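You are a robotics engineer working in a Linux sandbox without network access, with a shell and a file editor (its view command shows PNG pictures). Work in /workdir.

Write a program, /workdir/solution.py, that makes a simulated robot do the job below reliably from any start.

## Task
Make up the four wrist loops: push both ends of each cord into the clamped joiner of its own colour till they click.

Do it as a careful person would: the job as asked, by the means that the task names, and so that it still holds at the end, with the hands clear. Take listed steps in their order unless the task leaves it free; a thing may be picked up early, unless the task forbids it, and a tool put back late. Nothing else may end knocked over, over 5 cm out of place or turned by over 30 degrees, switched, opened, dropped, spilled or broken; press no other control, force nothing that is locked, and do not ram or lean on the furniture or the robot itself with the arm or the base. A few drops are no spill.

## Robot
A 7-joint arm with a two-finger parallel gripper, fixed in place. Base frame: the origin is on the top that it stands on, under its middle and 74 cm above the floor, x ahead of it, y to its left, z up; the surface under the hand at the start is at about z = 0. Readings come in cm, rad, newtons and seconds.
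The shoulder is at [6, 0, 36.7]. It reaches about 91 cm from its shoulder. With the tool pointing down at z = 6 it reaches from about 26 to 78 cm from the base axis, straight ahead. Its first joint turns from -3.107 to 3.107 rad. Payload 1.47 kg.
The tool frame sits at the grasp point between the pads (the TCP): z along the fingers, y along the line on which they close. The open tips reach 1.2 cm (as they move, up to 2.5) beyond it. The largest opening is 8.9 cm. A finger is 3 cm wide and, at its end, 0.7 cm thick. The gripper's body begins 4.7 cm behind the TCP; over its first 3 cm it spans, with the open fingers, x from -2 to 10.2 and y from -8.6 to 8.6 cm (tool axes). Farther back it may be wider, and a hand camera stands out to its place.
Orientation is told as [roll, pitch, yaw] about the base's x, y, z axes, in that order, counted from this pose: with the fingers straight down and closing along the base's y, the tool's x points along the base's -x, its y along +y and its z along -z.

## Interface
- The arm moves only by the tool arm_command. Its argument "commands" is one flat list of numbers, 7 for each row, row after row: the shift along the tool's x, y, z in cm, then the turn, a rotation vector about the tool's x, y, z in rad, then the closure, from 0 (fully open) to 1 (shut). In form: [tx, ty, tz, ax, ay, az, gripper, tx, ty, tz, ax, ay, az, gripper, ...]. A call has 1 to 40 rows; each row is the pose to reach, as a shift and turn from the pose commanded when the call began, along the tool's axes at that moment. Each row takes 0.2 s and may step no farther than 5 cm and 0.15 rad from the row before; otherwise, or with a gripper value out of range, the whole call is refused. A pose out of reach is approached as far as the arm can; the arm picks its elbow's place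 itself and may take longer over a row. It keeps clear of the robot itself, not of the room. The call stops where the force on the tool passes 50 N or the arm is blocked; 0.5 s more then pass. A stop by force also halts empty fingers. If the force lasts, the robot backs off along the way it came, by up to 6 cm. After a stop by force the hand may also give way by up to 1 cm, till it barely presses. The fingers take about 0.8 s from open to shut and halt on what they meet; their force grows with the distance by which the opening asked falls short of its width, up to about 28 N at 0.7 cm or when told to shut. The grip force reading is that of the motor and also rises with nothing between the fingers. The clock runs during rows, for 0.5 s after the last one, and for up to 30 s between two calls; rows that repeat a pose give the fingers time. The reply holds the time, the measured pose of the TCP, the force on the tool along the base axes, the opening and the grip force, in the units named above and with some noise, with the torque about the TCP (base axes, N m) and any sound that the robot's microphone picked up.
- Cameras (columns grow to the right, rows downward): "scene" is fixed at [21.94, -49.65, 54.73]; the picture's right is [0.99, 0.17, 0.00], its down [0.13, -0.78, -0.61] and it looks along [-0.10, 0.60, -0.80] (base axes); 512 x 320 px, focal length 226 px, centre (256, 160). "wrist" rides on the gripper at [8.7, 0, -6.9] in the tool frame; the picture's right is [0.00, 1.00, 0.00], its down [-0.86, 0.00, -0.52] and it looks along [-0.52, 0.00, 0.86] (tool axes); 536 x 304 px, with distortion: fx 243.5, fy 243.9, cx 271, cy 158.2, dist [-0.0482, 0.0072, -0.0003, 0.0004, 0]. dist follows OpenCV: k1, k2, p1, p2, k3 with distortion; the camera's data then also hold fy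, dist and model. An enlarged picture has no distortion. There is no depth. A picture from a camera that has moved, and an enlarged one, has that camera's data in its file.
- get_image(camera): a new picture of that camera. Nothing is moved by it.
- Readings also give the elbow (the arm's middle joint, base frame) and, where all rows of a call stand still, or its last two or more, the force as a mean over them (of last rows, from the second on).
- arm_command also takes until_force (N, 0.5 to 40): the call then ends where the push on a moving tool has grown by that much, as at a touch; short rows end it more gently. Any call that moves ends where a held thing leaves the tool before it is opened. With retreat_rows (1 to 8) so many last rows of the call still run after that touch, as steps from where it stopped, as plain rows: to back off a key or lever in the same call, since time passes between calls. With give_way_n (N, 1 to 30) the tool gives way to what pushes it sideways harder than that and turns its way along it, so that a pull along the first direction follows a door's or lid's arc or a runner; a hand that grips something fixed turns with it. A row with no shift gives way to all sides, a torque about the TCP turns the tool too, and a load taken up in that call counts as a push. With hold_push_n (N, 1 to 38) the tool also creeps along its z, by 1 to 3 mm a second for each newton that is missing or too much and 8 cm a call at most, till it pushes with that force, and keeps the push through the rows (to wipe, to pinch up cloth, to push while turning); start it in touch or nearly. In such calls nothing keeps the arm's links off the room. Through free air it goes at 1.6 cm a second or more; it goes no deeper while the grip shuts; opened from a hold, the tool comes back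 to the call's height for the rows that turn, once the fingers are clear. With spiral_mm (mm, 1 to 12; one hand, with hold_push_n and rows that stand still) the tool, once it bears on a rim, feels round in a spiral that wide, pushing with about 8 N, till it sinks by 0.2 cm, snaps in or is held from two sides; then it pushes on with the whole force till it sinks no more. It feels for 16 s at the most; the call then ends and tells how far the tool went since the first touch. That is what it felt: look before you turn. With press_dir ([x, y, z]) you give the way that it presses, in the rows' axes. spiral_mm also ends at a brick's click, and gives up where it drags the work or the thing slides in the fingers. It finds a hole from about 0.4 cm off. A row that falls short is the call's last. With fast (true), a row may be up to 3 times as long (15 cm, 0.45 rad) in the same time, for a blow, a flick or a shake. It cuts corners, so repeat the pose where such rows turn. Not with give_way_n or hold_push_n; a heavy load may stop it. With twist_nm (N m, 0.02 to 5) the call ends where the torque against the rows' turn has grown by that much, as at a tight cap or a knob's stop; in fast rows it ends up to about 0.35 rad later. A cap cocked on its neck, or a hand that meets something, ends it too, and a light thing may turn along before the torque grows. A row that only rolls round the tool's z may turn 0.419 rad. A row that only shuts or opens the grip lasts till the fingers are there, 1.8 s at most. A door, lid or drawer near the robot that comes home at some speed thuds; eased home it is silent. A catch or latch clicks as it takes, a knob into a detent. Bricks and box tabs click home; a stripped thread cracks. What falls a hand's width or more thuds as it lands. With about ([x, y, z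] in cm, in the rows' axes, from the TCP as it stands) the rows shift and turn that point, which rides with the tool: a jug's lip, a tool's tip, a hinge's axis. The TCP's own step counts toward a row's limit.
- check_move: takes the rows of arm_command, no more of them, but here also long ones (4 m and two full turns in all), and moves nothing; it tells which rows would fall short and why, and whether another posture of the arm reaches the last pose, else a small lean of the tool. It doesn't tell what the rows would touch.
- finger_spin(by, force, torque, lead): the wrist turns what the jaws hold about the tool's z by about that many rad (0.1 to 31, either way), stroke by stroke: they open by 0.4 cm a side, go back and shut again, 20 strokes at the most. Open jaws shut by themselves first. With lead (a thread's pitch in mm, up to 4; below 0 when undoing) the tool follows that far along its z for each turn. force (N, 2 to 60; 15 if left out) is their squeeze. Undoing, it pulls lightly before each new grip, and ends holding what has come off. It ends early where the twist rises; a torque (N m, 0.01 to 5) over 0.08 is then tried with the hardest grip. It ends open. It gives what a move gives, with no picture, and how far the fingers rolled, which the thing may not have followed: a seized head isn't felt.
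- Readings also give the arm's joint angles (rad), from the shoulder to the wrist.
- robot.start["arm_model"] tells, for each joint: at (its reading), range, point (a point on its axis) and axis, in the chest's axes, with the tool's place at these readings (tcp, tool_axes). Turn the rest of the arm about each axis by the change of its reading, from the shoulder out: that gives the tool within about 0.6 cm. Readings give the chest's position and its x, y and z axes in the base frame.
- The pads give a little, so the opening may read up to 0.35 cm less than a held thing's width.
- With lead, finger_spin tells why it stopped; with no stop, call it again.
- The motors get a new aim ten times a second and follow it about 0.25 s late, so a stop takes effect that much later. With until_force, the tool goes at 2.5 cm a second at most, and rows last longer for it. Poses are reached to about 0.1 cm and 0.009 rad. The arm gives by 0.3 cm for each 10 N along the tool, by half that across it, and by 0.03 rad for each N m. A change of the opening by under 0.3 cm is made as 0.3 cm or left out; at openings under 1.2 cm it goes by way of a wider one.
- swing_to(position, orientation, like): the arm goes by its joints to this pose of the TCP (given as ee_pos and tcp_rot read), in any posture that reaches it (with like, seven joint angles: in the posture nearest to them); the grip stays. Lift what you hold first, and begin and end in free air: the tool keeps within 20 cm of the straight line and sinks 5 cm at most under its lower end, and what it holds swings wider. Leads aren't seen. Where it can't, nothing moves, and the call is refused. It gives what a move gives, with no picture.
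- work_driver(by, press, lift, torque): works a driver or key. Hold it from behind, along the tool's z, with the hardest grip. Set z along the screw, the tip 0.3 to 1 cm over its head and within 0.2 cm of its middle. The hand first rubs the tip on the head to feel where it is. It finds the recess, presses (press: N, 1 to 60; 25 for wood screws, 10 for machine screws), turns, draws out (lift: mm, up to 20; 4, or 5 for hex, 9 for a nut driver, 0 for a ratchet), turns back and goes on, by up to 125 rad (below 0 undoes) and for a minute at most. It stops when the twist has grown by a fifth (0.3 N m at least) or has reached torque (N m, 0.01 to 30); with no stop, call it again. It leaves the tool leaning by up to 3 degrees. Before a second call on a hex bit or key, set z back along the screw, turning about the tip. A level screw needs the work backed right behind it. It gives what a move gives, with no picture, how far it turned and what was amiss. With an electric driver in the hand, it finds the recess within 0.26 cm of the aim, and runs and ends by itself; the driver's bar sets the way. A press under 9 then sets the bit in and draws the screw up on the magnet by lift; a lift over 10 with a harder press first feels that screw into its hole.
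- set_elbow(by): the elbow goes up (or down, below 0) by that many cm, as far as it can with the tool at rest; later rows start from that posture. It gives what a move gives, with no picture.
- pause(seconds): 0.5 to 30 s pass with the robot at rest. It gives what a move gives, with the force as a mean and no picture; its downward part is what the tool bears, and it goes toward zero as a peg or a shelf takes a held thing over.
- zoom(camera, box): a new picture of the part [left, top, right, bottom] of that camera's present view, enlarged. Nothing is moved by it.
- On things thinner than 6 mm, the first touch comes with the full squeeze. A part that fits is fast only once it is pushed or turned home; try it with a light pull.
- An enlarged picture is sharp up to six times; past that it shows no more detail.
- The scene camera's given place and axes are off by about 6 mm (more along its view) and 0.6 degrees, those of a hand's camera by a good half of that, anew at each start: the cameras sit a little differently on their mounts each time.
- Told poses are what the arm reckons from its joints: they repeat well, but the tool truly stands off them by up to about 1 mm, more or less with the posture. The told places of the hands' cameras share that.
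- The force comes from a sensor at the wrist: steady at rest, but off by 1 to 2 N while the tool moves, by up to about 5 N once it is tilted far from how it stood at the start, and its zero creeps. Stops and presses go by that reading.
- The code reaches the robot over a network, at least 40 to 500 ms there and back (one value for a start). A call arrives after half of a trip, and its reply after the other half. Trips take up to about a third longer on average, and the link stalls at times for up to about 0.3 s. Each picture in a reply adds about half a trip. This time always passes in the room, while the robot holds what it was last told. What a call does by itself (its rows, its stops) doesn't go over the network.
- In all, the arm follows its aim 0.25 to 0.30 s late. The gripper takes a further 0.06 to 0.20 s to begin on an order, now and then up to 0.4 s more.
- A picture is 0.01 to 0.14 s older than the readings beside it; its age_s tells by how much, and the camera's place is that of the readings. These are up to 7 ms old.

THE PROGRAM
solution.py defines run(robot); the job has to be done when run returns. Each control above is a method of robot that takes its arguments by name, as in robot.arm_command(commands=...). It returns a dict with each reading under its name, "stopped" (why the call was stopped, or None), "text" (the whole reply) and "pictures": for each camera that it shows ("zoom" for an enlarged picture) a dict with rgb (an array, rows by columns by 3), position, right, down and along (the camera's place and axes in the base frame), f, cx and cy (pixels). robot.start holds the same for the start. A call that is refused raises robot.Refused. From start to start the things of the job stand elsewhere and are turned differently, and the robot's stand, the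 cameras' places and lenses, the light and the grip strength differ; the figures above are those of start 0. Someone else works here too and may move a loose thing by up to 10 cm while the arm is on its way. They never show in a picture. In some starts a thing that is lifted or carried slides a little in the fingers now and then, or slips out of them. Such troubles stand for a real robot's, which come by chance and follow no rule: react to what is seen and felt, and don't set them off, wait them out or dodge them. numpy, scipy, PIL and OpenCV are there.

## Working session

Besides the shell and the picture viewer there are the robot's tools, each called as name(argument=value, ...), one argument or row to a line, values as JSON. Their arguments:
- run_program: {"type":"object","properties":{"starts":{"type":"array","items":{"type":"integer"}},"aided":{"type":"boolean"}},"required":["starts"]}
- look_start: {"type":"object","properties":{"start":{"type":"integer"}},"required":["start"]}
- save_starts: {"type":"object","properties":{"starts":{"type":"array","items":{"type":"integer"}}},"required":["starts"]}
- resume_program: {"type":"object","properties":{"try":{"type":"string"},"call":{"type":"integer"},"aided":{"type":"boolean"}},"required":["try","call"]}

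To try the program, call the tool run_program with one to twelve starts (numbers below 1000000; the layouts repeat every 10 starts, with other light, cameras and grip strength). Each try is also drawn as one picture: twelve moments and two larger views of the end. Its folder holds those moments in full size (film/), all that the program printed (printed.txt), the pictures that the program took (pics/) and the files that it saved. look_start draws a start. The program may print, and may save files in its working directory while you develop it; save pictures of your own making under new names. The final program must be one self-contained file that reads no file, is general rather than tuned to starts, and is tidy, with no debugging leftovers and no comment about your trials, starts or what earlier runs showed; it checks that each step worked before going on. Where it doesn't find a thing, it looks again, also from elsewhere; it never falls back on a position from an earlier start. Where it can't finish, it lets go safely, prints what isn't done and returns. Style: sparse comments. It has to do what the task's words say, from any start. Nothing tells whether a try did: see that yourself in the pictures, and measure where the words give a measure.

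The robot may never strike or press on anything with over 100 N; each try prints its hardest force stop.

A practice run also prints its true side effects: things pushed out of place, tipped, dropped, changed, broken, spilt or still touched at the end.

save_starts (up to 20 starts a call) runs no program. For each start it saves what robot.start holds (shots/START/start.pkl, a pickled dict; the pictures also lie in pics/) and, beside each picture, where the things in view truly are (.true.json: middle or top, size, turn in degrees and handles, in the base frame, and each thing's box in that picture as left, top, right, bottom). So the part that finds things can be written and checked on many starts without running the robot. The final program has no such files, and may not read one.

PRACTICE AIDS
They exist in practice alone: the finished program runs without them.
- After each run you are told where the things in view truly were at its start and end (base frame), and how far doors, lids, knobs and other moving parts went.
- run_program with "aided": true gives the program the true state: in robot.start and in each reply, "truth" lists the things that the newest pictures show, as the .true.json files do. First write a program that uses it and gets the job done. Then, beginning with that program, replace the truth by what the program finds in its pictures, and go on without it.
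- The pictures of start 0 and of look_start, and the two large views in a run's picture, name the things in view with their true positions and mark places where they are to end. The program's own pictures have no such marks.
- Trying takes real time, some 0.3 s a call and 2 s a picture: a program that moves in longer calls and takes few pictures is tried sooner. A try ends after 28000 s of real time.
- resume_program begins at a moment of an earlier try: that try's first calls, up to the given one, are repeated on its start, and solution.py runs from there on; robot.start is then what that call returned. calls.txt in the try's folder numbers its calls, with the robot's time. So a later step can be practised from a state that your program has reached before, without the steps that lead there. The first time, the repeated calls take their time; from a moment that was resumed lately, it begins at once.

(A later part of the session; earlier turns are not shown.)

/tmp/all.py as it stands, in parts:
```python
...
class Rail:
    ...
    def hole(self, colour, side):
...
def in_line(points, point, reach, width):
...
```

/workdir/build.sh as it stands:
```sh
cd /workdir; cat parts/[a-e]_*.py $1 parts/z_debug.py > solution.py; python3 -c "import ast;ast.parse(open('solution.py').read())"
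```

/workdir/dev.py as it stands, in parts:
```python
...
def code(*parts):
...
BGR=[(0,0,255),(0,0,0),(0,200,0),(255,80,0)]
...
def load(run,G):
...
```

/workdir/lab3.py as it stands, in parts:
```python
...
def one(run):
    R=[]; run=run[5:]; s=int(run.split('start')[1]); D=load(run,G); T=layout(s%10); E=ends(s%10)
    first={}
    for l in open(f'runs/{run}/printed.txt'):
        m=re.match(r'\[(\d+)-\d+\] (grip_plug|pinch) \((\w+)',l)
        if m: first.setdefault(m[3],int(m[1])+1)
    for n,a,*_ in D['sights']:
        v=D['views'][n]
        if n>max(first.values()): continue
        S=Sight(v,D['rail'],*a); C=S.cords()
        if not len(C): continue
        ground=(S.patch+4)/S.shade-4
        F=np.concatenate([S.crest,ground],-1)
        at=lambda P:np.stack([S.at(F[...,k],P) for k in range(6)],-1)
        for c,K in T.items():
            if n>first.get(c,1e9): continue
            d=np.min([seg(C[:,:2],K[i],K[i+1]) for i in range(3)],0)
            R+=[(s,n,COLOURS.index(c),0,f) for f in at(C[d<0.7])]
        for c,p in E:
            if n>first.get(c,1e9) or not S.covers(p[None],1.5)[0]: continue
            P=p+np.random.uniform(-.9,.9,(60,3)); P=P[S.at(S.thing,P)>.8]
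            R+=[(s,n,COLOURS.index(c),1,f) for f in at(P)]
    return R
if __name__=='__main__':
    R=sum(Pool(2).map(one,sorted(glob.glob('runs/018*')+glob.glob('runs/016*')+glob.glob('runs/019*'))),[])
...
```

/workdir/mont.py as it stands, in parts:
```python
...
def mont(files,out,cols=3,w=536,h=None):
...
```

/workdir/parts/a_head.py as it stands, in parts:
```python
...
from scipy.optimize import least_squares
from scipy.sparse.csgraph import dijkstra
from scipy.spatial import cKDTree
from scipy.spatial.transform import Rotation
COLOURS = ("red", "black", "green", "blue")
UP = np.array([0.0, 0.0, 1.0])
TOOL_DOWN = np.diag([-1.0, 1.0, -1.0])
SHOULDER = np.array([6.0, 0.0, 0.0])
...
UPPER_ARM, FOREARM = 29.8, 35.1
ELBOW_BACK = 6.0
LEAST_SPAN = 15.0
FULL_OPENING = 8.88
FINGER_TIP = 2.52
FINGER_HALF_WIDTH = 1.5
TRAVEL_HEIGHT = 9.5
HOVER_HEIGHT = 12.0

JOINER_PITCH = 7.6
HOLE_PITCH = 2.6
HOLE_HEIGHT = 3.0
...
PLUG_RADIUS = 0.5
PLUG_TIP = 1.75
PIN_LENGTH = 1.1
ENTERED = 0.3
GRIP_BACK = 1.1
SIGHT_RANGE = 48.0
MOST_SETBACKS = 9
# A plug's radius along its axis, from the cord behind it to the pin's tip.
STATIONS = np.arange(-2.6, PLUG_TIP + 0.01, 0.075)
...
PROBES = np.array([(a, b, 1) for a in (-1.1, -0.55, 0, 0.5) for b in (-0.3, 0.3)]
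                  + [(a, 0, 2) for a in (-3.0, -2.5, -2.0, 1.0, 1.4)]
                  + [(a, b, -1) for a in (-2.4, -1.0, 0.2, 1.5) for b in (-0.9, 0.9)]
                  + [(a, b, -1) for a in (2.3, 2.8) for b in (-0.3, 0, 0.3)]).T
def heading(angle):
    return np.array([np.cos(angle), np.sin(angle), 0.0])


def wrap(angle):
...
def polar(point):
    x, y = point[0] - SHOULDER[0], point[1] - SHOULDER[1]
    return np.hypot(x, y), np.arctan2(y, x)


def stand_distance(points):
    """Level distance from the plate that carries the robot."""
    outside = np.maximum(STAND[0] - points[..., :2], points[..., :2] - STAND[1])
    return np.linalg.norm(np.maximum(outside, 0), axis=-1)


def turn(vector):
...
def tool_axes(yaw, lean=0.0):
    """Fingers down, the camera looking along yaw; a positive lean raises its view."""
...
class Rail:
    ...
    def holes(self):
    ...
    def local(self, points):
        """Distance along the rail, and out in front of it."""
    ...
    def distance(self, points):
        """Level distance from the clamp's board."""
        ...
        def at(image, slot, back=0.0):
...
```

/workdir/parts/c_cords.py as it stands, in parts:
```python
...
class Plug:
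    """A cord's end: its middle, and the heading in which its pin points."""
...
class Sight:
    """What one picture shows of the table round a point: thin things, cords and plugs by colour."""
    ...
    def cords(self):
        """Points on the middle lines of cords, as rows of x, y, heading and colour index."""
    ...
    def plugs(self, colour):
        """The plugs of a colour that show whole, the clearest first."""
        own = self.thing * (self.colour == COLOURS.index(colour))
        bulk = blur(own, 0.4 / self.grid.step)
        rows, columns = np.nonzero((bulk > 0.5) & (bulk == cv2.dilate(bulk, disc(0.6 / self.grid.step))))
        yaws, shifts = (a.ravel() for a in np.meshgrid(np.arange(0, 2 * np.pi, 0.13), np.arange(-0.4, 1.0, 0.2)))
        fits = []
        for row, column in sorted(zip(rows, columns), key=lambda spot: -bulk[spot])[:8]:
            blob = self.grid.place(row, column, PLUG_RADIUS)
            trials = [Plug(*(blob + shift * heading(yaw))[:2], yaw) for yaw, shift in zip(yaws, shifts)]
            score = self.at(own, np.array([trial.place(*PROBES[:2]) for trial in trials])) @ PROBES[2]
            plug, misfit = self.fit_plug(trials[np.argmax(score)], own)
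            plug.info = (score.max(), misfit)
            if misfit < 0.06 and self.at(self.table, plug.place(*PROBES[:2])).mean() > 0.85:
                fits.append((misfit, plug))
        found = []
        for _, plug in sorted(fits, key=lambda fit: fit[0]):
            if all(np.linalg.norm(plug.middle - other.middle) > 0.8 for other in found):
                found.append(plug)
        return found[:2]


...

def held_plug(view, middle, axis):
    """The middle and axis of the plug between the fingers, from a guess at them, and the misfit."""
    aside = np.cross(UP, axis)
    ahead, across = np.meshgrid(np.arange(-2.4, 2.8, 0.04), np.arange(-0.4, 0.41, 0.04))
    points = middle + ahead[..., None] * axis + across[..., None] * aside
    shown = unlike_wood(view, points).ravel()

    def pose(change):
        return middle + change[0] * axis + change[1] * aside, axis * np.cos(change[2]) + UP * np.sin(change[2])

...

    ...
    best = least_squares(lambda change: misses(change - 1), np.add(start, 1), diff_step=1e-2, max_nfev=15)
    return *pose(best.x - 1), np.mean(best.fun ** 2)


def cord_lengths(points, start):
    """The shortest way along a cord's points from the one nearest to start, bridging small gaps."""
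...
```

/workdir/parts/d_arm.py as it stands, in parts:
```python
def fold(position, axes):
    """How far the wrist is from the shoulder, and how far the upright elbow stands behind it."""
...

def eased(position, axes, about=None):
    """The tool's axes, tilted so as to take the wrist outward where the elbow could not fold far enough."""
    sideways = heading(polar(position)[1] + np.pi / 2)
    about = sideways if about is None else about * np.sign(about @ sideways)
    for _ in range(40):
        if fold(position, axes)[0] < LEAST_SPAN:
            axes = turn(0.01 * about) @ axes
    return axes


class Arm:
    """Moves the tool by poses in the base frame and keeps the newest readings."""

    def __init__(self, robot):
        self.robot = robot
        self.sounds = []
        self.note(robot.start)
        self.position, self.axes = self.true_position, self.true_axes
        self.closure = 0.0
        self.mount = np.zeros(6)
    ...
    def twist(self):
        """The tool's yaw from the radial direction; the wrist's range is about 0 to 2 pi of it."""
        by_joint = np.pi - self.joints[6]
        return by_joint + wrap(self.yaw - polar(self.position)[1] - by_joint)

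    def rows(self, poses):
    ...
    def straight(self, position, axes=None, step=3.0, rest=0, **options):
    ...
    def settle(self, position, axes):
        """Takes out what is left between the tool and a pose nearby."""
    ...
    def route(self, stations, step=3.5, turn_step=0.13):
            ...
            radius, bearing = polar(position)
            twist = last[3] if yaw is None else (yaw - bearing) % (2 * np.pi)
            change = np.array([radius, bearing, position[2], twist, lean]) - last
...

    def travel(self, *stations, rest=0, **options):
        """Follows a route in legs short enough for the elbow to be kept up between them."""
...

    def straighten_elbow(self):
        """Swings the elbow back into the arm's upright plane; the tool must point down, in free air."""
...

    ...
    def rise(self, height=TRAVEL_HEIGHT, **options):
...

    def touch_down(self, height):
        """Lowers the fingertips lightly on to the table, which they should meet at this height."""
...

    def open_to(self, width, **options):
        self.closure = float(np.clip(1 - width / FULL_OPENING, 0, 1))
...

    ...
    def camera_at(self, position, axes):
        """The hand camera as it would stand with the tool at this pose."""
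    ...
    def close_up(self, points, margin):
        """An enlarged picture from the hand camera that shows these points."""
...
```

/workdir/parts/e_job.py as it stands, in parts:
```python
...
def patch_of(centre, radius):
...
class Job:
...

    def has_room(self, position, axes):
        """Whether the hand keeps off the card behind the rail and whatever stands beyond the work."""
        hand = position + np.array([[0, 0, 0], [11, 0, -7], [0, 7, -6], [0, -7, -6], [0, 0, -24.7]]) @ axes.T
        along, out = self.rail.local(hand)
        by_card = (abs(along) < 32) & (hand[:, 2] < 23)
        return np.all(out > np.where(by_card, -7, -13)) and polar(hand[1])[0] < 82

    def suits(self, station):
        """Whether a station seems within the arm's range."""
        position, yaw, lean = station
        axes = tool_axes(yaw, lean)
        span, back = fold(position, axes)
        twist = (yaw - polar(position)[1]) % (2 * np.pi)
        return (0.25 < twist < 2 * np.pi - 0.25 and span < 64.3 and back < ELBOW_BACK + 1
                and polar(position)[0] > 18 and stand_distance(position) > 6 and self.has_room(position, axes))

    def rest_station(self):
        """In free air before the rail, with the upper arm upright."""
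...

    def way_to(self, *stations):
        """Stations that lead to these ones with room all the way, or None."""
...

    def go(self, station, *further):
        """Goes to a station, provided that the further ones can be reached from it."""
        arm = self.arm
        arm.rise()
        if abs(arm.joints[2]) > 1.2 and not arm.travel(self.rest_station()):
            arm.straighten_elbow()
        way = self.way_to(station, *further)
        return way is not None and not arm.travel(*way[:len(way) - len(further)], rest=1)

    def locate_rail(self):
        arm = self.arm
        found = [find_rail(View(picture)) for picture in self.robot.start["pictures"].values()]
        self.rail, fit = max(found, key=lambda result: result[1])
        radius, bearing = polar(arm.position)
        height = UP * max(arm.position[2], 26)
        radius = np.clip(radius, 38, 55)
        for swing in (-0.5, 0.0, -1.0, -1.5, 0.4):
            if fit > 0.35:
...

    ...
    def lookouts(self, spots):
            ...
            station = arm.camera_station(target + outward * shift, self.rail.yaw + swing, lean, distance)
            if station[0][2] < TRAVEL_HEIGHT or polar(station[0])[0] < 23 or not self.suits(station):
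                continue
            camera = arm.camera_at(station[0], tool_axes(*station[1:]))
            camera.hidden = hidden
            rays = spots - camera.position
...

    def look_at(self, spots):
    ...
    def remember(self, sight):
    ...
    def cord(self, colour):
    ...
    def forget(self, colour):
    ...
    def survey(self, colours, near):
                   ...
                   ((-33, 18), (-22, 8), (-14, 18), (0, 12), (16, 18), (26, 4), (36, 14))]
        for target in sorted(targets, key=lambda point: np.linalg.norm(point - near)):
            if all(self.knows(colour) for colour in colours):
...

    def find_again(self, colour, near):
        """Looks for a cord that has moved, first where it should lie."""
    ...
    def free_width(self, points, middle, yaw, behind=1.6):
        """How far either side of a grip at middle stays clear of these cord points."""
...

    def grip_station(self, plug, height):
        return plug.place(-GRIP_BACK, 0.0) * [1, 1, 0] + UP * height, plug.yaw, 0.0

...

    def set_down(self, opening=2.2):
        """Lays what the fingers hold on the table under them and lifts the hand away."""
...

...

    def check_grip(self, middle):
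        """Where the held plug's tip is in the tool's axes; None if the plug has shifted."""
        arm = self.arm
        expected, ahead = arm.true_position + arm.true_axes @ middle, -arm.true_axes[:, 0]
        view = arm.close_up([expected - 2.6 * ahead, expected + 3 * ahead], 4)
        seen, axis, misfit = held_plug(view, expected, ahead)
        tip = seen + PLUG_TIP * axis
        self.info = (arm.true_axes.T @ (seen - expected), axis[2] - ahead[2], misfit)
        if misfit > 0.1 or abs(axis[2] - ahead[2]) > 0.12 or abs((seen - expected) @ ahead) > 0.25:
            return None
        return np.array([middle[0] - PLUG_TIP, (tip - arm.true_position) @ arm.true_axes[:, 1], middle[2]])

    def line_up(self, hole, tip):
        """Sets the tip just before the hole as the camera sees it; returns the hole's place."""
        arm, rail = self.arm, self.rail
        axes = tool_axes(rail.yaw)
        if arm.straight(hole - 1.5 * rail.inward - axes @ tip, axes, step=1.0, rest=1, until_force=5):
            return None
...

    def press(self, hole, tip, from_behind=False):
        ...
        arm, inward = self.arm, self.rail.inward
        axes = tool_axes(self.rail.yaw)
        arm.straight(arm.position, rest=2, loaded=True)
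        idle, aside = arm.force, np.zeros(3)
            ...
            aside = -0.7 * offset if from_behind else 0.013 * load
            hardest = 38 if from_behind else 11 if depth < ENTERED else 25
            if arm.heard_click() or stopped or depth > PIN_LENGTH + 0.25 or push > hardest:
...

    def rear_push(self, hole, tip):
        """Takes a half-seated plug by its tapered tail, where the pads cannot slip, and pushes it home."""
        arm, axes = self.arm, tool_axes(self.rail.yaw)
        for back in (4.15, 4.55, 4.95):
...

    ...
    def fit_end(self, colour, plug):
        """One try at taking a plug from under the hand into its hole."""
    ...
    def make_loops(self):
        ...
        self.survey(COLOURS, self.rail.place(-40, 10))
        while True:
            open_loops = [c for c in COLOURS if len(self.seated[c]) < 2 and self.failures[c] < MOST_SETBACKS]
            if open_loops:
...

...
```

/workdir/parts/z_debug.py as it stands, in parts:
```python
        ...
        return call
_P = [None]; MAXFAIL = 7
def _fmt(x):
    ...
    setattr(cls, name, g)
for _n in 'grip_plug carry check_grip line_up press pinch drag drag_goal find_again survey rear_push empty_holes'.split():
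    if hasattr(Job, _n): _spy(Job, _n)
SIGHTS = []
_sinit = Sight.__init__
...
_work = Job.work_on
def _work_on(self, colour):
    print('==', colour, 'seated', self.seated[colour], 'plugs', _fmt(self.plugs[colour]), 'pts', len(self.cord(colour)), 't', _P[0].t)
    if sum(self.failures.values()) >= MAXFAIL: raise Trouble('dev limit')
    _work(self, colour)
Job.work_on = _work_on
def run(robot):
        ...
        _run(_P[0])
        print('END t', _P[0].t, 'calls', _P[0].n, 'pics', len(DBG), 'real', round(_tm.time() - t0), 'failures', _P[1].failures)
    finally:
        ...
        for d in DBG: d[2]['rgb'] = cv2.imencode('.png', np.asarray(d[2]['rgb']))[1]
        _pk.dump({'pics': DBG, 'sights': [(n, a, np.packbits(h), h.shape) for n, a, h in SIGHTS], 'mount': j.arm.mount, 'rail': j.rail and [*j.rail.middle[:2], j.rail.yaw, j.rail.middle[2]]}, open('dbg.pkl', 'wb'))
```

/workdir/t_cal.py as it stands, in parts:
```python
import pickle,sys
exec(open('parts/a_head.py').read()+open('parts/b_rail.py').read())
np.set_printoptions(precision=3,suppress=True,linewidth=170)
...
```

View /workdir/pics/m.png

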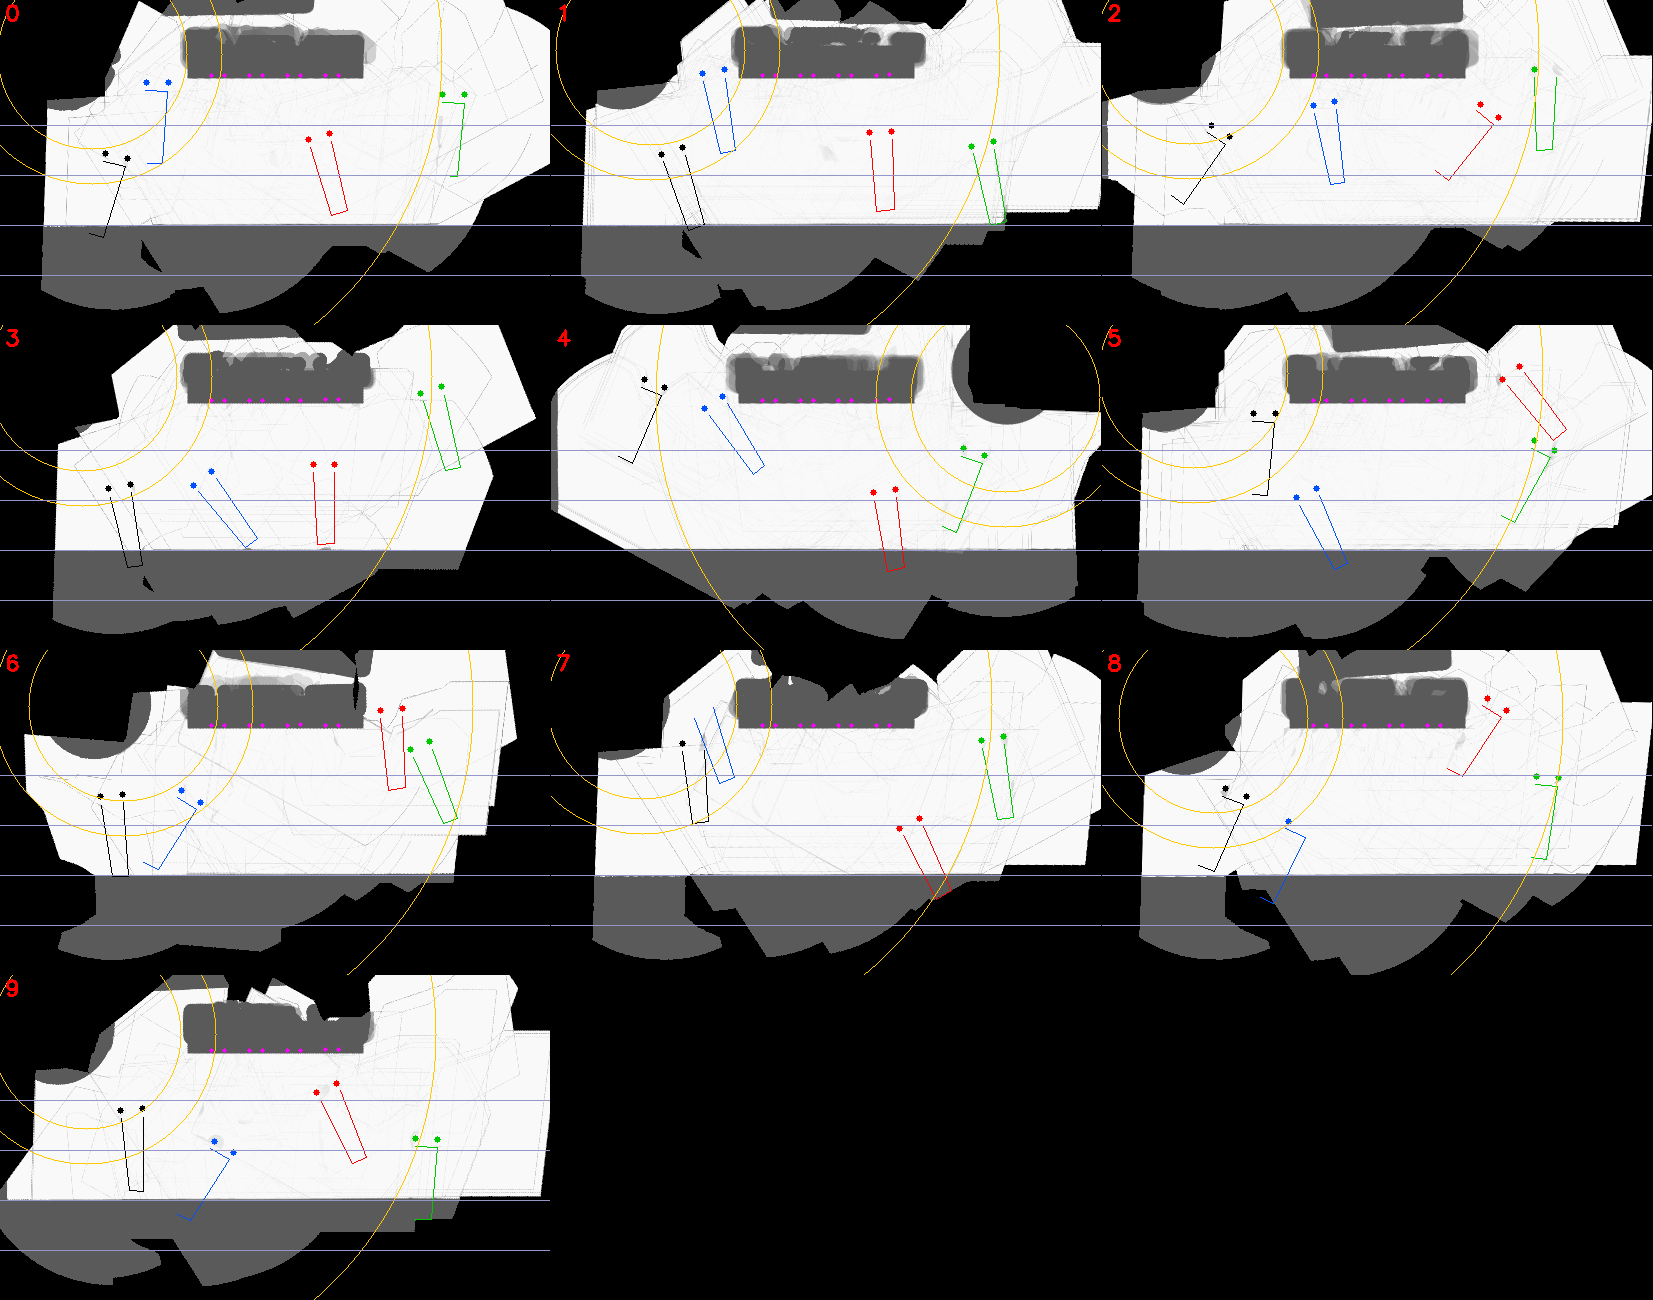

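```bash
cd /workdir && python3 - <<'EOF'
def sub(s,a,b):
    assert s.count(a)==1,(s.count(a),a); return s.replace(a,b)
def cut(s,a,b,new):
    i=s.index(a); j=s.index(b,i) if b else len(s); return s[:i]+new+s[j:]
p='parts/a_head.py'; s=open(p).read()
s=sub(s,"from scipy.sparse.csgraph import dijkstra\n","")
s=sub(s,"LEAST_SPAN = 15.0\n","LEAST_SPAN, MOST_SPAN = 14.5, 64.0\nLEAST_TWIST, MOST_TWIST = 0.25, 2 * np.pi - 0.25\n")
s=sub(s,"FINGER_HALF_WIDTH = 1.5\n","""FINGER_HALF_WIDTH = 1.5
FINGER_THICKNESS = 0.7
# The outline of the gripper's body with its camera, and the wrist, in the tool's axes.
HAND = np.array([[x, side * y, -6] for x, y in ((-3, 3), (-2, 7.5), (2, 7.5), (6, 5), (11, 2)) for side in (-1, 1)]
                + [[0, 0, 0], [0, 0, -24.7]])
""")
s=sub(s,"ENTERED = 0.3\n","ENTERED = 0.2\nCORD_LENGTH = 34.0\n")
s=sub(s,"MOST_SETBACKS = 9\n","MOST_SETBACKS = 12\n")
s=sub(s,"    return np.array([np.cos(angle), np.sin(angle), 0.0])\n","    return np.stack([np.cos(angle), np.sin(angle), np.zeros(np.shape(angle))], -1)\n")
s=sub(s,"    x, y = point[0] - SHOULDER[0], point[1] - SHOULDER[1]\n","    x, y = point[..., 0] - SHOULDER[0], point[..., 1] - SHOULDER[1]\n")
s=sub(s,"def stand_distance(points):",'''def twist_at(point, yaw):
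    """A yaw counted from the radial direction; the wrist's range is nearly 0 to 2 pi of it."""
    return (yaw - polar(point)[1]) % (2 * np.pi)


def apart(points, others):
    return np.linalg.norm(points[..., :2] - others[..., :2], axis=-1)


def excess(value, low, high=np.inf):
    return abs(value - np.clip(value, low, high))


def stand_distance(points):''')
open(p,'w').write(s)

p='parts/c_cords.py'; s=open(p).read()
s=sub(s,'''            if misfit < 0.06 and self.at(self.table, plug.place(*PROBES[:2])).mean() > 0.85:
''','''            ends = self.at(own, plug.place(*np.meshgrid([2.6, 3.0], np.arange(-0.4, 0.41, 0.1)))).max(0).min() < 0.6
            if ends and misfit < 0.06 and self.at(self.table, plug.place(*PROBES[:2])).mean() > 0.85:
''')
s=cut(s,"def held_plug","    ahead, across = np.meshgrid",'''def held_plug(view, middle, axes):
    """The shift (ahead, aside, pitch) of the plug in the fingers from where it should be, and the misfit."""
    axis, aside, up = (axes * [-1, 1, -1]).T
''')
s=sub(s,"axis * np.cos(change[2]) + UP * np.sin(change[2])","axis * np.cos(change[2]) + up * np.sin(change[2])")
s=sub(s,"    return *pose(best.x - 1), np.mean(best.fun ** 2)","    return best.x - 1, np.mean(best.fun ** 2)")
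s=cut(s,"def cord_lengths",None,'''def trace(points, place, yaw):
    """Follows a cord's points on from a place, over small gaps; returns rows of x, y, heading and length."""
    path, gap = [], 0
    for length in np.arange(0.5, CORD_LENGTH, 0.5):
        place = place[:2] + 0.5 * heading(yaw)[:2]
        ahead, aside = Plug(*place, yaw).local(points)
        bend = wrap(2 * (points[:, 2] - yaw)) / 2
        near = (abs(ahead) < 0.4) & (abs(aside) < 0.4 + 0.1 * gap) & (abs(bend) < 0.8)
        gap = 0 if near.any() else gap + 1
        if gap > 6:
            break
        if near.any():
            place = place + np.median(aside[near]) * heading(yaw + np.pi / 2)[:2]
            yaw += np.median(bend[near])
            path.append([*place, yaw, length])
    return np.reshape(path, (-1, 4))
''')
open(p,'w').write(s)

p='parts/d_arm.py'; s=open(p).read()
s=cut(s,"def eased","class Arm",'''def eased(position, axes, about=None):
    """The tool's axes, tilted as far as it takes to bring the wrist within the elbow's range."""
    sideways = heading(polar(position)[1] + np.pi / 2)
    about = sideways if about is None else about * np.sign(about @ sideways)
    for _ in range(40):
        span = fold(position, axes)[0]
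        if LEAST_SPAN <= span <= MOST_SPAN:
            break
        axes = turn(about * (0.01 if span < LEAST_SPAN else -0.01)) @ axes
    return axes


def pose_round(centre, axes, opening):
    """The pose with centre between the pads and the lowest edge of a fingertip on the table."""
    height = abs(axes[2]) @ [FINGER_HALF_WIDTH, opening / 2 + FINGER_THICKNESS, FINGER_TIP]
    return centre + axes[:, 2] * (height - centre[2]) / axes[2, 2], axes


''')
s=sub(s,'''        """The tool's yaw from the radial direction; the wrist's range is about 0 to 2 pi of it."""
        by_joint = np.pi - self.joints[6]
        return by_joint + wrap(self.yaw - polar(self.position)[1] - by_joint)
''','''        by_joint = np.pi - self.joints[6] - self.joints[4]
        return by_joint + wrap(twist_at(self.position, self.yaw) - by_joint)

    @property
    def strain(self):
        """How far the upper arm or the forearm is rolled out of the upright posture."""
        return max(abs(self.joints[2]), abs(self.joints[4]))
''')
s=sub(s,"twist = last[3] if yaw is None else (yaw - bearing) % (2 * np.pi)","twist = last[3] if yaw is None else twist_at(position, yaw)")
s=cut(s,"    def straighten_elbow","        try:",'''    def swing_upright(self, yaw):
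        """Turns the tool to a yaw, fingers down, and the arm back into its upright plane; needs free air."""
        axes = tool_axes(yaw)
        span, back = fold(self.position, axes)
        shoulder = np.arcsin(-back / UPPER_ARM) - 0.177
        elbow = 3.54 - np.arccos((UPPER_ARM ** 2 + FOREARM ** 2 - span ** 2) / (2 * UPPER_ARM * FOREARM))
        like = [polar(self.position)[1], shoulder, 0.0, elbow, 0.0, np.pi - shoulder - elbow,
                np.pi - twist_at(self.position, yaw)]
        angles = Rotation.from_matrix(axes @ TOOL_DOWN).as_euler("xyz")
''')
s=cut(s,"    def touch_down","    def open_to",'''    def shut_at(self, position, axes, opening, gap):
        """Feels for the table at a pose and shuts the fingers a gap above it; returns its height, or None."""
        self.open_to(opening)
        high, low = position + UP * 3.2, position + UP * 1.2
        if self.straight(high, eased(high, axes)) or self.straight(low, axes, step=1.0, until_force=5):
            return None
        self.settle(low, axes)
        self.straight(self.position - UP * 1.5, step=0.12, rest=1, until_force=3)
        table = self.true_position[2] - position[2]
        if table > 0.3:
            return None
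        self.straight(position + UP * (min(table, 0.15) + gap), axes, rest=1)
        self.open_to(0)
        return min(table, 0.15)

''')
open(p,'w').write(s)

p='parts/e_job.py'; s=open(p).read()
s=cut(s,"    def has_room","    def rest_station",'''    def has_room(self, position, axes):
        """Whether the hand keeps off the stand, the card behind the rail and whatever is beyond the work."""
        hand = position + HAND @ axes.T
        along, out = self.rail.local(hand)
        by_card = (abs(along) < 32) & (hand[:, 2] < 23)
        return np.all((out > np.where(by_card, -7, -13)) & (polar(hand)[0] < 86)
                      & ((stand_distance(hand) > 1) | (hand[:, 2] > 15)))

    def suits(self, position, axes):
        """Whether a pose seems within the arm's range."""
        span, back = fold(position, axes)
        twist = twist_at(position, np.arctan2(-axes[0, 1], axes[1, 1]))
        return (LEAST_TWIST <= twist <= MOST_TWIST and LEAST_SPAN - 0.3 < span < MOST_SPAN + 0.3
                and back < ELBOW_BACK + 1 and self.has_room(position, axes))

''')
s=cut(s,"    def go(","    def locate_rail",'''    def go(self, station, *further):
        """Goes to a station, provided that the further ones can be reached from it."""
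        arm = self.arm
        arm.rise()
        way = None if arm.strain > 1.3 else self.way_to(station, *further)
        if way is None and arm.strain > 0.6:
            position, yaw, lean = self.rest_station()
            arm.travel((position, None, lean))
            if arm.position[2] > position[2] - 4:
                arm.swing_upright(yaw)
            way = self.way_to(station, *further)
        return way is not None and not arm.travel(*way[:len(way) - len(further)], rest=1)

    def hover_over(self, spot, yaw):
        return self.go((spot * [1, 1, 0] + UP * HOVER_HEIGHT, yaw, 0.0), (spot * [1, 1, 0] + UP * FINGER_TIP, yaw, 0.0))

''')
s=sub(s,"        arm.straighten_elbow()\n","        arm.swing_upright(self.rail.yaw)\n")
s=sub(s,'''            if station[0][2] < TRAVEL_HEIGHT or polar(station[0])[0] < 23 or not self.suits(station):
                continue
            camera = arm.camera_at(station[0], tool_axes(*station[1:]))
''','''            position, axes = station[0], tool_axes(*station[1:])
            if position[2] < TRAVEL_HEIGHT or polar(position)[0] < 23 or not self.suits(position, axes):
                continue
            camera = arm.camera_at(position, axes)
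''')
s=cut(s,"    def grip_station","    def set_down",'''    def grip_yaw(self, plug):
        """The plug's own yaw, or the nearest one from which the wrist can turn it the short way."""
        final = twist_at(self.rail.middle, self.rail.yaw)
        twist = final + wrap(twist_at(plug.middle, plug.yaw) - final)
        change = np.clip(twist, LEAST_TWIST + 0.05, MOST_TWIST - 0.05) - twist
        if abs(change) < 0.35:
            return plug.yaw + change
        return plug.yaw if abs(twist - final) > np.pi - 0.6 else None

    def grip_pose(self, plug, points, opening=2.4):
        """The pose for taking a plug by its barrel; None where these cord points or anything else is in the way."""
        yaw = self.grip_yaw(plug)
        if yaw is None:
            return None
        centre = plug.place(-GRIP_BACK / 3, 0.0) - heading(yaw) * GRIP_BACK * 2 / 3
        axes = eased(centre + UP * 2.2, tool_axes(yaw), heading(yaw))
        pose = pose_round(centre, axes, opening)
        corners = plug.place(np.array([-2.7, -2.7, 0.5, 0.5]), np.array([-1.8, 1.8, -1.8, 1.8]))
        clear = self.rail.distance(corners).min() > 0.3 and self.free_width(points, plug.place(-GRIP_BACK, 0.0), plug.yaw) > 1.4
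        return pose if clear and abs(axes[2, 1]) < 0.17 and self.suits(*pose) else None

    def natural_side(self, colour, plug):
        """The hole that leaves the loop untwisted: the end with the cord on its right goes in on the left."""
        if self.seated[colour]:
            return -self.seated[colour][0]
        rest = [other.middle for other in self.plugs[colour] if other is not plug] or self.cord(colour)
        return 1 if np.sum(np.clip(plug.local(rest)[1], -3, 3)) > 0 else -1

    def grip_plug(self, colour, plug):
        """Takes a plug by its barrel; returns where its middle sits in the tool's axes, or None."""
        arm = self.arm
        sight = Sight(arm.close_up(patch_of(plug.middle, 3.5), 10), self.rail, plug.middle, 7, 0.05)
        found = [other for other in sight.plugs(colour)
                 if apart(other.middle, plug.middle) < 2 and abs(wrap(other.yaw - plug.yaw)) < 0.5]
        if not found:
            return None
        plug = min(found, key=lambda other: apart(other.middle, plug.middle))
        points = sight.cords()
        free = self.free_width(points, plug.place(-GRIP_BACK, 0.0), plug.yaw)
        pose = self.grip_pose(plug, points)
        if pose is None:
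            return None
        opening = np.clip(2 * (free - 1.15), 1.6, 2.4 - 5 * abs(pose[1][2, 1]))
        table = arm.shut_at(*pose_round(pose[0] + pose[1][:, 2] * (pose[0][2] - PLUG_RADIUS), pose[1], opening), opening, 0.18 - abs(pose[1][2, 1]))
        if table is None or not 0.85 < arm.width < 1.15:
            arm.open_to(opening)
            return None
        return arm.true_axes.T @ (plug.middle + UP * table - arm.true_position) * [1, 0, 1]

''')
s=cut(s,"    def check_grip","    def line_up",'''    def check_grip(self, middle):
        """Where the held plug's tip is in the tool's axes; None if the plug has shifted too far."""
        arm = self.arm
        expected, axis = arm.true_position + arm.true_axes @ middle, -arm.true_axes[:, 0]
        view = arm.close_up([expected - 2.6 * axis, expected + 3 * axis], 4)
        (ahead, aside, pitch), misfit = held_plug(view, expected, arm.true_axes)
        self.info = (ahead, aside, pitch, misfit)
        if misfit > 0.1 or abs(pitch) > 0.2 or not -0.3 < ahead < 0.5:
            return None
        return middle + [np.clip(ahead, -0.15, 0.15) - ahead - PLUG_TIP, aside, 0]

    def push_axes(self, hole):
        rail = self.rail
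        return eased(hole + 2.2 * UP - 2 * rail.inward, tool_axes(rail.yaw), rail.inward)

''')
s=sub(s,"        axes = tool_axes(rail.yaw)\n        if arm.straight(hole - 1.5","        axes = self.push_axes(hole)\n        if arm.straight(hole - 1.5")
s=sub(s,"        axes = tool_axes(self.rail.yaw)\n        arm.straight(arm.position, rest=2","        axes = self.push_axes(hole)\n        arm.straight(arm.position, rest=2")
s=sub(s,"arm, axes = self.arm, tool_axes(self.rail.yaw)","arm, axes = self.arm, self.push_axes(hole)")
s=sub(s,"else 11 if depth","else 14 if depth")
open(p,'w').write(s)
EOF
grep -n "def pinch_spots" -A3 parts/e_job.py | head; grep -n "def empty_holes" parts/e_job.py
```

```text
352:    def pinch_spots(self, colour):
353-        """Places where the cord lies clear enough to be pinched, the best for dragging first."""
354-        cord = self.cord(colour)
355-        if len(cord) < 5:
451:    def empty_holes(self, colours):
```

```bash
cd /workdir && cat > ed.py <<'EOF'
def sub(s,a,b):
    assert s.count(a)==1,(s.count(a),a); return s.replace(a,b)
def cut(s,a,b,new):
    i=s.index(a); j=s.index(b,i) if b else len(s); return s[:i]+new+s[j:]
EOF
python3 - <<'EOF'
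from ed import *
p='parts/d_arm.py'; s=open(p).read()
s=cut(s,"    def shut_at","    def open_to",'''    def shut_round(self, centre, axes, opening, gap):
        """Feels for the table and shuts the fingers with their tips a gap above it; returns its height, or None."""
        position, _ = pose_round(centre, axes, opening)
        high, low = position + UP * 3.2, position + UP * 1.2
        self.open_to(opening)
        if self.straight(high, eased(high, axes)) or self.straight(low, axes, step=1.0, until_force=5):
            return None
        self.settle(low, axes)
        self.straight(self.position - UP * 1.5, step=0.12, rest=1, until_force=3)
        table = self.true_position[2] - position[2]
        if table > 0.4:
            return None
        table = min(table, 0.15)
        self.straight(position + UP * (table + max(gap - 1.5 * abs(axes[2, 1]), 0.04)), axes, rest=1)
        self.open_to(0)
        return table

''')
open(p,'w').write(s)
p='parts/e_job.py'; s=open(p).read()
s=cut(s,"    def grip_pose","    def natural_side",'''    def grip_for(self, plug, points):
        """The centre, tool axes and opening for taking a plug by its barrel; None where there is no room."""
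        yaw = self.grip_yaw(plug)
        free = self.free_width(points, plug.place(-GRIP_BACK, 0.0), plug.yaw)
        corners = plug.place(np.array([-2.7, -2.7, 0.5, 0.5]), np.array([-1.8, 1.8, -1.8, 1.8]))
        if yaw is None or free < 1.4 or self.rail.distance(corners).min() < 0.3:
            return None
        centre = plug.place(-GRIP_BACK / 3, 0.0) - heading(yaw) * GRIP_BACK * 2 / 3
        axes = eased(centre + UP * 2.2, tool_axes(yaw), heading(yaw))
        roll = abs(axes[2, 1])
        grip = centre, axes, max(min(2 * free - 2.3, 2.4 - 5 * roll), 1.6)
        return grip if roll < 0.17 and self.suits(*pose_round(*grip)) else None

''')
s=cut(s,"        plug = min(found, key=lambda other: apart","        return arm.true_axes.T @ (plug.middle",'''        plug = min(found, key=lambda other: apart(other.middle, plug.middle))
        grip = self.grip_for(plug, sight.cords())
        table = grip and arm.shut_round(*grip, gap=0.18)
        if table is None or not 0.85 < arm.width < 1.15:
            arm.open_to(1.8)
            return None
''')
s=cut(s,"    def pinch_spots","    def empty_holes",'''    def loose_ends(self, colour):
        """A cord's loose plugs, and the places where a stretch of it passes out of sight."""
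        cord = self.cord(colour)
        seeds = cord[self.chance.integers(len(cord), size=2)] if len(cord) else []
        paths = [trace(cord, seed, seed[2] + flip) for seed in seeds for flip in (0, np.pi)]
        ends = [Plug(*path[-1, :3]) for path in paths if len(path)]
        known = [plug.middle for plug in self.plugs[colour]] + [self.rail.joiner(colour)] * len(self.seated[colour])
        return self.plugs[colour] + [end for end in ends if all(apart(end.middle, place) > 7 for place in known)]

    def pinch_axes(self, spot, yaw):
        """The tool's axes for pinching a cord here, or None."""
        axes = eased(spot + UP * FINGER_TIP, tool_axes(yaw))
        return axes if abs(axes[2, 1]) < 0.12 and abs(axes[2, 0]) < 0.3 and self.suits(*pose_round(spot, axes, 1.8)) else None

    def best_move(self, colour, end, path, yaw):
        """The cost, goal and turn of the best move for the last point of a path that starts at an end."""
        rail, spot = self.rail, np.append(path[-1, :2], 0)
        x, y, spin = (a.ravel() for a in np.meshgrid(*[np.arange(-24.0, 25, 2)] * 2, np.arange(-2.4, 2.5, 0.3)))
        shift = np.column_stack([x, y, 0 * x])
        bearing = np.arctan2(*(end.middle - spot)[1::-1])
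        *passing, plug = (spot + share * shift + apart(end.middle, spot) * heading(bearing + share * spin)
                          for share in (0.3, 0.6, 1.0))
        goal, moved = spot + shift, apart(plug, end.middle)
        carried = cKDTree(np.vstack([path[:, :2], end.place(np.arange(-1.5, 2, 0.5), 0.0)[:, :2]]))
        lying = cKDTree(np.vstack([self.points[carried.query(self.points[:, :2])[0] > 0.6, :2], rail.holes()[:, :2]]))
        cost = (0.25 * apart(goal, spot) + 1.5 * abs(spin) + 0.1 * apart(plug, rail.joiner(colour))
                + 1.5 * abs(twist_at(plug, end.yaw + spin) - twist_at(rail.middle, rail.yaw))
                + 4 * excess(lying.query(plug[:, :2])[0], 4) + 0.3 * excess(rail.local(goal)[1], 0, 18)
                + 5 * (excess(polar(plug)[0], 25, 64) + excess(rail.local(plug)[1], 6, 24) + excess(moved, 4))
                + 5 * excess(stand_distance(plug), 13) + 8 * np.sum([rail.distance(p) < 1 for p in passing], 0))
        if self.seated[colour]:
            reach = max(CORD_LENGTH - path[-1, 3] - 5, apart(spot, rail.joiner(colour)) - 1)
            cost[apart(goal, rail.joiner(colour)) > reach] = np.inf
        else:
            cost += excess(-self.natural_side(colour, end) * end.local(plug)[1], 0)
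        twist = twist_at(spot, yaw) + spin - wrap(polar(goal)[1] - polar(spot)[1])
        cost[excess(twist, LEAST_TWIST, MOST_TWIST) + excess(rail.local(goal)[1], 4, 26) > 0] = np.inf
        cost += self.chance.uniform(0, 0.5 * self.setbacks[colour], len(cost))
        for k in np.argsort(cost)[:200]:
            if np.isfinite(cost[k]) and self.suits(goal[k] + UP * FINGER_TIP, tool_axes(yaw + spin[k])):
                return cost[k], goal[k], spin[k]
        return np.inf, spot, 0.0

    def moves(self, colour):
        """Ways to bring an end to free table by pinching the cord behind it: spot, yaw, goal, turn; the best first."""
        cord, rated = self.cord(colour), []
        for end in self.loose_ends(colour):
            path = trace(cord, end.place(-1.0, 0.0), end.yaw + np.pi)
            for k in range(0, len(path), 2):
                spot, length = np.append(path[k, :2], 0), path[k, 3]
                free = self.free_width(self.points, spot, path[k, 2])
                if (not 3 < length < 20 or free < 1.3 or in_line(cord, path[k], 1.7, 0.6).sum() < 8
                        or self.rail.distance(spot) < 3 or self.rail.local(spot)[1] > TABLE_DEPTH - 2):
                    continue
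                for yaw in (path[k, 2], path[k, 2] + np.pi):
                    axes = self.pinch_axes(spot, yaw)
                    if axes is not None:
                        cost, goal, spin = self.best_move(colour, end, path[:k + 1], yaw)
                        cost += (0.4 * length + excess(length, 0, 11) + 4 * excess(free, 2.2) + 40 * abs(axes[2, 1])
                                 + 8 * (end not in self.plugs[colour]) + self.chance.uniform(0, self.setbacks[colour]))
                        rated.append((cost, (spot, yaw, goal, spin)))
        return [move for cost, move in sorted(rated, key=lambda pair: pair[0]) if np.isfinite(cost)]

    def pinch(self, colour, spot, yaw):
        arm = self.arm
        cord = Sight(arm.close_up(patch_of(spot, 3.5), 10), self.rail, spot, 7, 0.05, CORD_RADIUS).cords()
        cord = cord[(cord[:, 3] == COLOURS.index(colour)) & (abs(wrap(2 * (cord[:, 2] - yaw))) < 1.4)]
        if np.min(apart(cord, spot), initial=9) > 1.5:
            return False
        near = cord[apart(cord, cord[np.argmin(apart(cord, spot))]) < 1.3]
        spot = np.append(near[:, :2].mean(0), CORD_RADIUS)
        axes = self.pinch_axes(spot, yaw + np.angle(np.mean(np.exp(2j * (near[:, 2] - yaw)))) / 2)
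        if axes is None or arm.shut_round(spot, axes, 1.8, gap=0.0) is None or not 0.2 < arm.width < 0.8:
            arm.open_to(1.8)
            return False
        return True

    def shift_cord(self, colour):
        """Moves a cord so that one of its ends can be gripped; returns where to look for it next."""
        arm = self.arm
        for spot, yaw, goal, spin in self.moves(colour)[:12]:
            if self.hover_over(spot, yaw):
                if not self.pinch(colour, spot, yaw):
                    return spot
                if not arm.rise(DRAG_HEIGHT, until_force=8):
                    arm.travel((goal + UP * DRAG_HEIGHT, yaw + spin, 0.0), until_force=8)
                self.set_down(1.6)
                return min([arm.position + heading(arm.yaw) * way * 4 for way in (-1, 1)],
                           key=lambda point: self.rail.local(point)[1])
        return self.rail.joiner(colour) - self.rail.inward * 14

    def reach_plug(self, colour):
        """Takes the hand over the plug whose way to the joiner opens the cord's bend; returns it, or None."""
        joiner = self.rail.joiner(colour)
        for plug in sorted(self.plugs[colour], key=lambda plug: self.natural_side(colour, plug) * plug.local(joiner)[1]):
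            grip = self.grip_for(plug, self.points)
            if grip and self.hover_over(grip[0], self.grip_yaw(plug)):
                return plug

    def work_on(self, colour):
        """One step towards a loop: fits an end if one can be gripped, or else moves the cord."""
        plug = None if self.setbacks[colour] % 3 == 2 else self.reach_plug(colour)
        front = self.rail.joiner(colour) - self.rail.inward * 14
        if plug is None:
            self.setbacks[colour] += 1
            self.find_again(colour, self.shift_cord(colour))
        elif not self.fit_end(colour, plug):
            self.setbacks[colour] += 1
            self.find_again(colour, self.arm.position)
        elif len(self.seated[colour]) < 2:
            self.setbacks[colour] = 0
            self.find_again(colour, front + (plug.middle - front) * min(1, 17 / apart(plug.middle, front)))
        else:
            self.forget(colour)
            self.look_at(patch_of(front + 4 * self.rail.inward, 11))

''')
s=s.replace("self.failures","self.setbacks")
s=sub(s,"np.linalg.norm(point - near)","apart(point, near)")
s=sub(s,"            self.setbacks[colour] += 1\n            self.find_again(colour, self.rail.joiner(colour) * [1, 1, 0] - self.rail.inward * 10)","            self.find_again(colour, self.rail.joiner(colour) - self.rail.inward * 10)")
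s=sub(s,"        while True:\n            open_loops","        for _ in range(MOST_STEPS):\n            open_loops")
open(p,'w').write(s)
p='parts/a_head.py'; s=open(p).read()
s=sub(s,"CORD_LENGTH = 34.0\n","CORD_LENGTH = 34.0\nCORD_RADIUS = 0.17\n")
s=sub(s,"TRAVEL_HEIGHT = 9.5\n","DRAG_HEIGHT = 7.0\nTRAVEL_HEIGHT = 9.5\n")
s=sub(s,"JOINER_PITCH = 7.6\n","TABLE_DEPTH = 30.0\nJOINER_PITCH = 7.6\n")
s=sub(s,"MOST_SETBACKS = 12\n","MOST_SETBACKS = 12\nMOST_STEPS = 60\n")
open(p,'w').write(s)
p='parts/z_debug.py'; s=open(p).read()
s=s.replace("self.failures.values()) >= MAXFAIL","STEPS.values()) >= MAXFAIL").replace("_P[1].failures","STEPS").replace("MAXFAIL = 7","MAXFAIL = 19; STEPS = dict.fromkeys(COLOURS, 0)")
s=s.replace("    _work(self, colour)","    STEPS[colour] += 1; STATES.append((_P[0].n, colour, self.points.copy(), {c: [(*p.middle[:2], p.yaw) for p in v] for c, v in self.plugs.items()}, copy.deepcopy(self.seated), dict(self.setbacks)))\n    _work(self, colour)")
s=s.replace("SIGHTS = []","SIGHTS = []; STATES = []\n_moves = Job.moves\ndef _mv(self, colour):\n    r = _moves(self, colour); print('moves', len(r), _fmt(r[:1])); return r\nJob.moves = _mv").replace("'mount':","'states': STATES, 'mount':")
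s=s.replace("pinch drag drag_goal find_again","pinch shift_cord find_again")
open(p,'w').write(s)
EOF
sh build.sh; cat replay.py; cat mkres.py
```

```text
from dev import *
G=code(); globals().update(G)
D=load(sys.argv[1],G); upto=int(sys.argv[2])
class R: start=pickle.load(open('shots/0/start.pkl','rb'))
job=Job(R); job.rail=D['rail']
for n,a,*_ in D['sights']:
    v=D['views'][n]
    if n<=upto and v.who[1]=='look_at': job.remember(Sight(v,job.rail,*a))
im=np.full((700,1100,3),255,np.uint8); P=lambda p:(int((p[0]+10)*10),int((20-p[1])*10)) if job.rail.middle[0]>20 else (int((p[0]+10)*7),int((20-p[1])*7))
for p in job.points: cv2.circle(im,P(p),1,BGR[int(p[3])],-1)
for h in job.rail.holes(): cv2.circle(im,P(h),4,(0,0,0),1)
for k,c in enumerate(COLOURS):
    print(c,'crowd',job.crowding(c),[(p.middle[:2],job.can_grip(p),round(job.free_width(job.points,job.grip_station(p,0)[0],p.yaw),1),job.natural_side(c,p)) for p in job.plugs[c]])
    for p in job.plugs[c]: cv2.arrowedLine(im,P(p.place(-1.75,0.)),P(p.place(1.75,0.)),BGR[k],2)
    for s in job.pinch_spots(c)[:3]: cv2.circle(im,P(s[0]),6,BGR[k],1)
cv2.imwrite('pics/r.png',im)
import sys,pickle,numpy as np
D=pickle.load(open(f'runs/{sys.argv[1]}/dbg.pkl','rb'))
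open('/tmp/res.py','w').write(f'''

def resumed(robot, closure):
    robot.start = dict(robot.start); robot.start['pictures'] = robot.get_image(camera='wrist')['pictures']
    job = Job(robot); job.rail = Rail(*{[float(x) for x in D['rail']]}); job.arm.mount = np.array({D['mount'].tolist()}); job.arm.closure = closure
    return job
'''+open(sys.argv[2]).read())
```

```bash
cd /workdir && python3 - <<'EOF'
from ed import *
p='parts/e_job.py'; s=open(p).read()
s=cut(s,"                return min([arm.position + heading(arm.yaw)","        return self.rail.joiner(colour) - self.rail.inward * 14","                return arm.position\n")
open(p,'w').write(s)
EOF
cat > plan.py <<'EOF'
# plan.py COLS run[:n] ...   draws state (from STATES if there, else the first survey) and planned actions
from dev import *
import re
G=code(); globals().update(G)
class R: start=pickle.load(open('shots/0/start.pkl','rb'))
def picture(job,title,colours=COLOURS,plan=True,sc=6):
    rail=job.rail; im=np.full((50*sc,100*sc,3),255,np.uint8); P=lambda p:tuple(int(x) for x in (np.array(rail.local(p))+[50,13])*sc)
    cv2.fillPoly(im,[np.int32([P(np.array([x,y])) for x,y in ((-13.5,-13),(14,-13),(14,21),(-13.5,21))])],(190,190,190))
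    cv2.rectangle(im,P(rail.place(-17.5,-6)),P(rail.place(17.5,.5)),(190,210,230),-1); cv2.line(im,(0,43*sc),(100*sc,43*sc),(150,150,150))
    for r in (18.6,71): cv2.circle(im,P(SHOULDER),int(r*sc),(0,200,255),1)
    for p in job.points: cv2.circle(im,P(p),1,BGR[int(p[3])],-1)
    for k,c in enumerate(COLOURS):
        for s in (-1,1): cv2.circle(im,P(rail.hole(c,s)),4,BGR[k],-1 if s in job.seated[c] else 1)
        ok=[job.grip_for(p,job.points) is not None for p in job.plugs[c]]
        for p,o in zip(job.plugs[c],ok):
            cv2.arrowedLine(im,P(p.place(-1.75,0.)),P(p.place(1.75,0.)),BGR[k],2,tipLength=.3)
            if o: cv2.circle(im,P(p.middle),12,(0,180,255),1)
        if plan and c in colours and not any(ok) and len(job.seated[c])<2:
            t=time.time(); M=job.moves(c); print(title,c,len(M),'%.1fs'%(time.time()-t),M[:1])
            for spot,yaw,goal,spin in M[:1]:
                cv2.arrowedLine(im,P(spot),P(goal),(255,0,255),1)
                own=job.cord(c); own=own[apart(own,spot)<12]
                cv2.line(im,P(goal-6*heading(yaw+spin)),P(goal+6*heading(yaw+spin)),(255,150,255),1); cv2.circle(im,P(goal-6*heading(yaw+spin)),3,(255,0,255),1)
    cv2.putText(im,title,(5,15),0,.5,(0,0,0),1); return im
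def state(D,st):
    job=Job(R); job.rail=D['rail']; n,c,job.points,pl,job.seated,job.setbacks=st
    job.plugs={k:[Plug(*p) for p in v] for k,v in pl.items()}; return job
if __name__=='__main__':
  ims=[]
  for a in sys.argv[2:]:
    run=a.split(':')[0]; D=load(run,G)
    if 'states' in D:
        for st in D['states']:
            if ':' in a and not int(a.split(':')[1])<=st[0]<=int(a.split(':')[-1]): continue
            ims.append(picture(state(D,st),f'{run[-2:]}:{st[0]} {st[1]}',[st[1]]))
        continue
    job=Job(R); job.rail=D['rail']
    upto=int(re.search(r'\[\d+-(\d+)\] survey',open(f'runs/{run}/printed.txt').read())[1])
    for n,a,*_ in D['sights']:
        v=D['views'][n]
        if n<=upto and v.who[1]=='look_at': job.remember(Sight(v,job.rail,*a))
    ims.append(picture(job,run+' '+' '.join(sorted(COLOURS,key=job.crowding))))
  c=int(sys.argv[1]); mont(ims,'pics/m.png',c,1800//c)
EOF
python3 plan.py 3 018_start3{0,1,2} 016_start13 018_start3{4,5,6,7,8,9}
```

```text
018_start30 red black blue green blue 14 0.1s [(array([ 21.42, -15.48,   0.  ]), np.float64(4.794123502569743), array([ 27.42, -19.48,   0.  ]), np.float64(-0.30000000000000115))]
018_start31 red black green blue blue 15 0.2s [(array([ 20.92, -15.74,   0.  ]), np.float64(4.874998601275035), array([ 24.92, -25.74,   0.  ]), np.float64(-0.600000000000001))]
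018_start32 blue green red black black 29 0.3s [(array([ 13.12, -20.93,   0.  ]), np.float64(7.427284423504965), array([ 25.12, -18.93,   0.  ]), np.float64(-1.3322676295501878e-15))]
018_start34 blue red green black green 20 0.2s [(array([22.57, -9.92,  0.  ]), np.float64(9.101309363042013), array([ 22.57, -23.92,   0.  ]), np.float64(0.5999999999999983))]
018_start35 blue black green red red 21 0.2s [(array([70.37, -6.46,  0.  ]), np.float64(8.40380305448641), array([ 66.37, -16.46,   0.  ]), np.float64(-1.3322676295501878e-15))]
018_start35 blue black green red black 23 0.2s [(array([ 21.98, -16.17,   0.  ]), np.float64(4.716616483526774), array([ 25.98, -20.17,   0.  ]), np.float64(-0.30000000000000115))]
018_start37 red blue black green black 38 0.4s [(array([ 20.67, -17.68,   0.  ]), np.float64(4.816083463030406), array([ 24.67, -19.68,   0.  ]), np.float64(-0.600000000000001))]
018_start37 red blue black green blue 19 0.2s [(array([23.38, -7.13,  0.  ]), np.float64(8.184126202260153), array([ 27.38, -19.13,   0.  ]), np.float64(-0.9000000000000008))]
018_start38 red blue black green red 58 0.5s [(array([62.09, -0.75,  0.  ]), np.float64(7.318399254475729), array([ 62.09, -10.75,   0.  ]), np.float64(-1.3322676295501878e-15))]
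018_start38 red blue black green black 29 0.3s [(array([ 11.46, -19.66,   0.  ]), np.float64(7.564958933983938), array([ 27.46, -15.66,   0.  ]), np.float64(-1.3322676295501878e-15))]
018_start39 red blue green black black 32 0.3s [(array([ 21.51, -16.12,   0.  ]), np.float64(8.202155951653616), array([ 27.51, -16.12,   0.  ]), np.float64(-0.600000000000001))]
```

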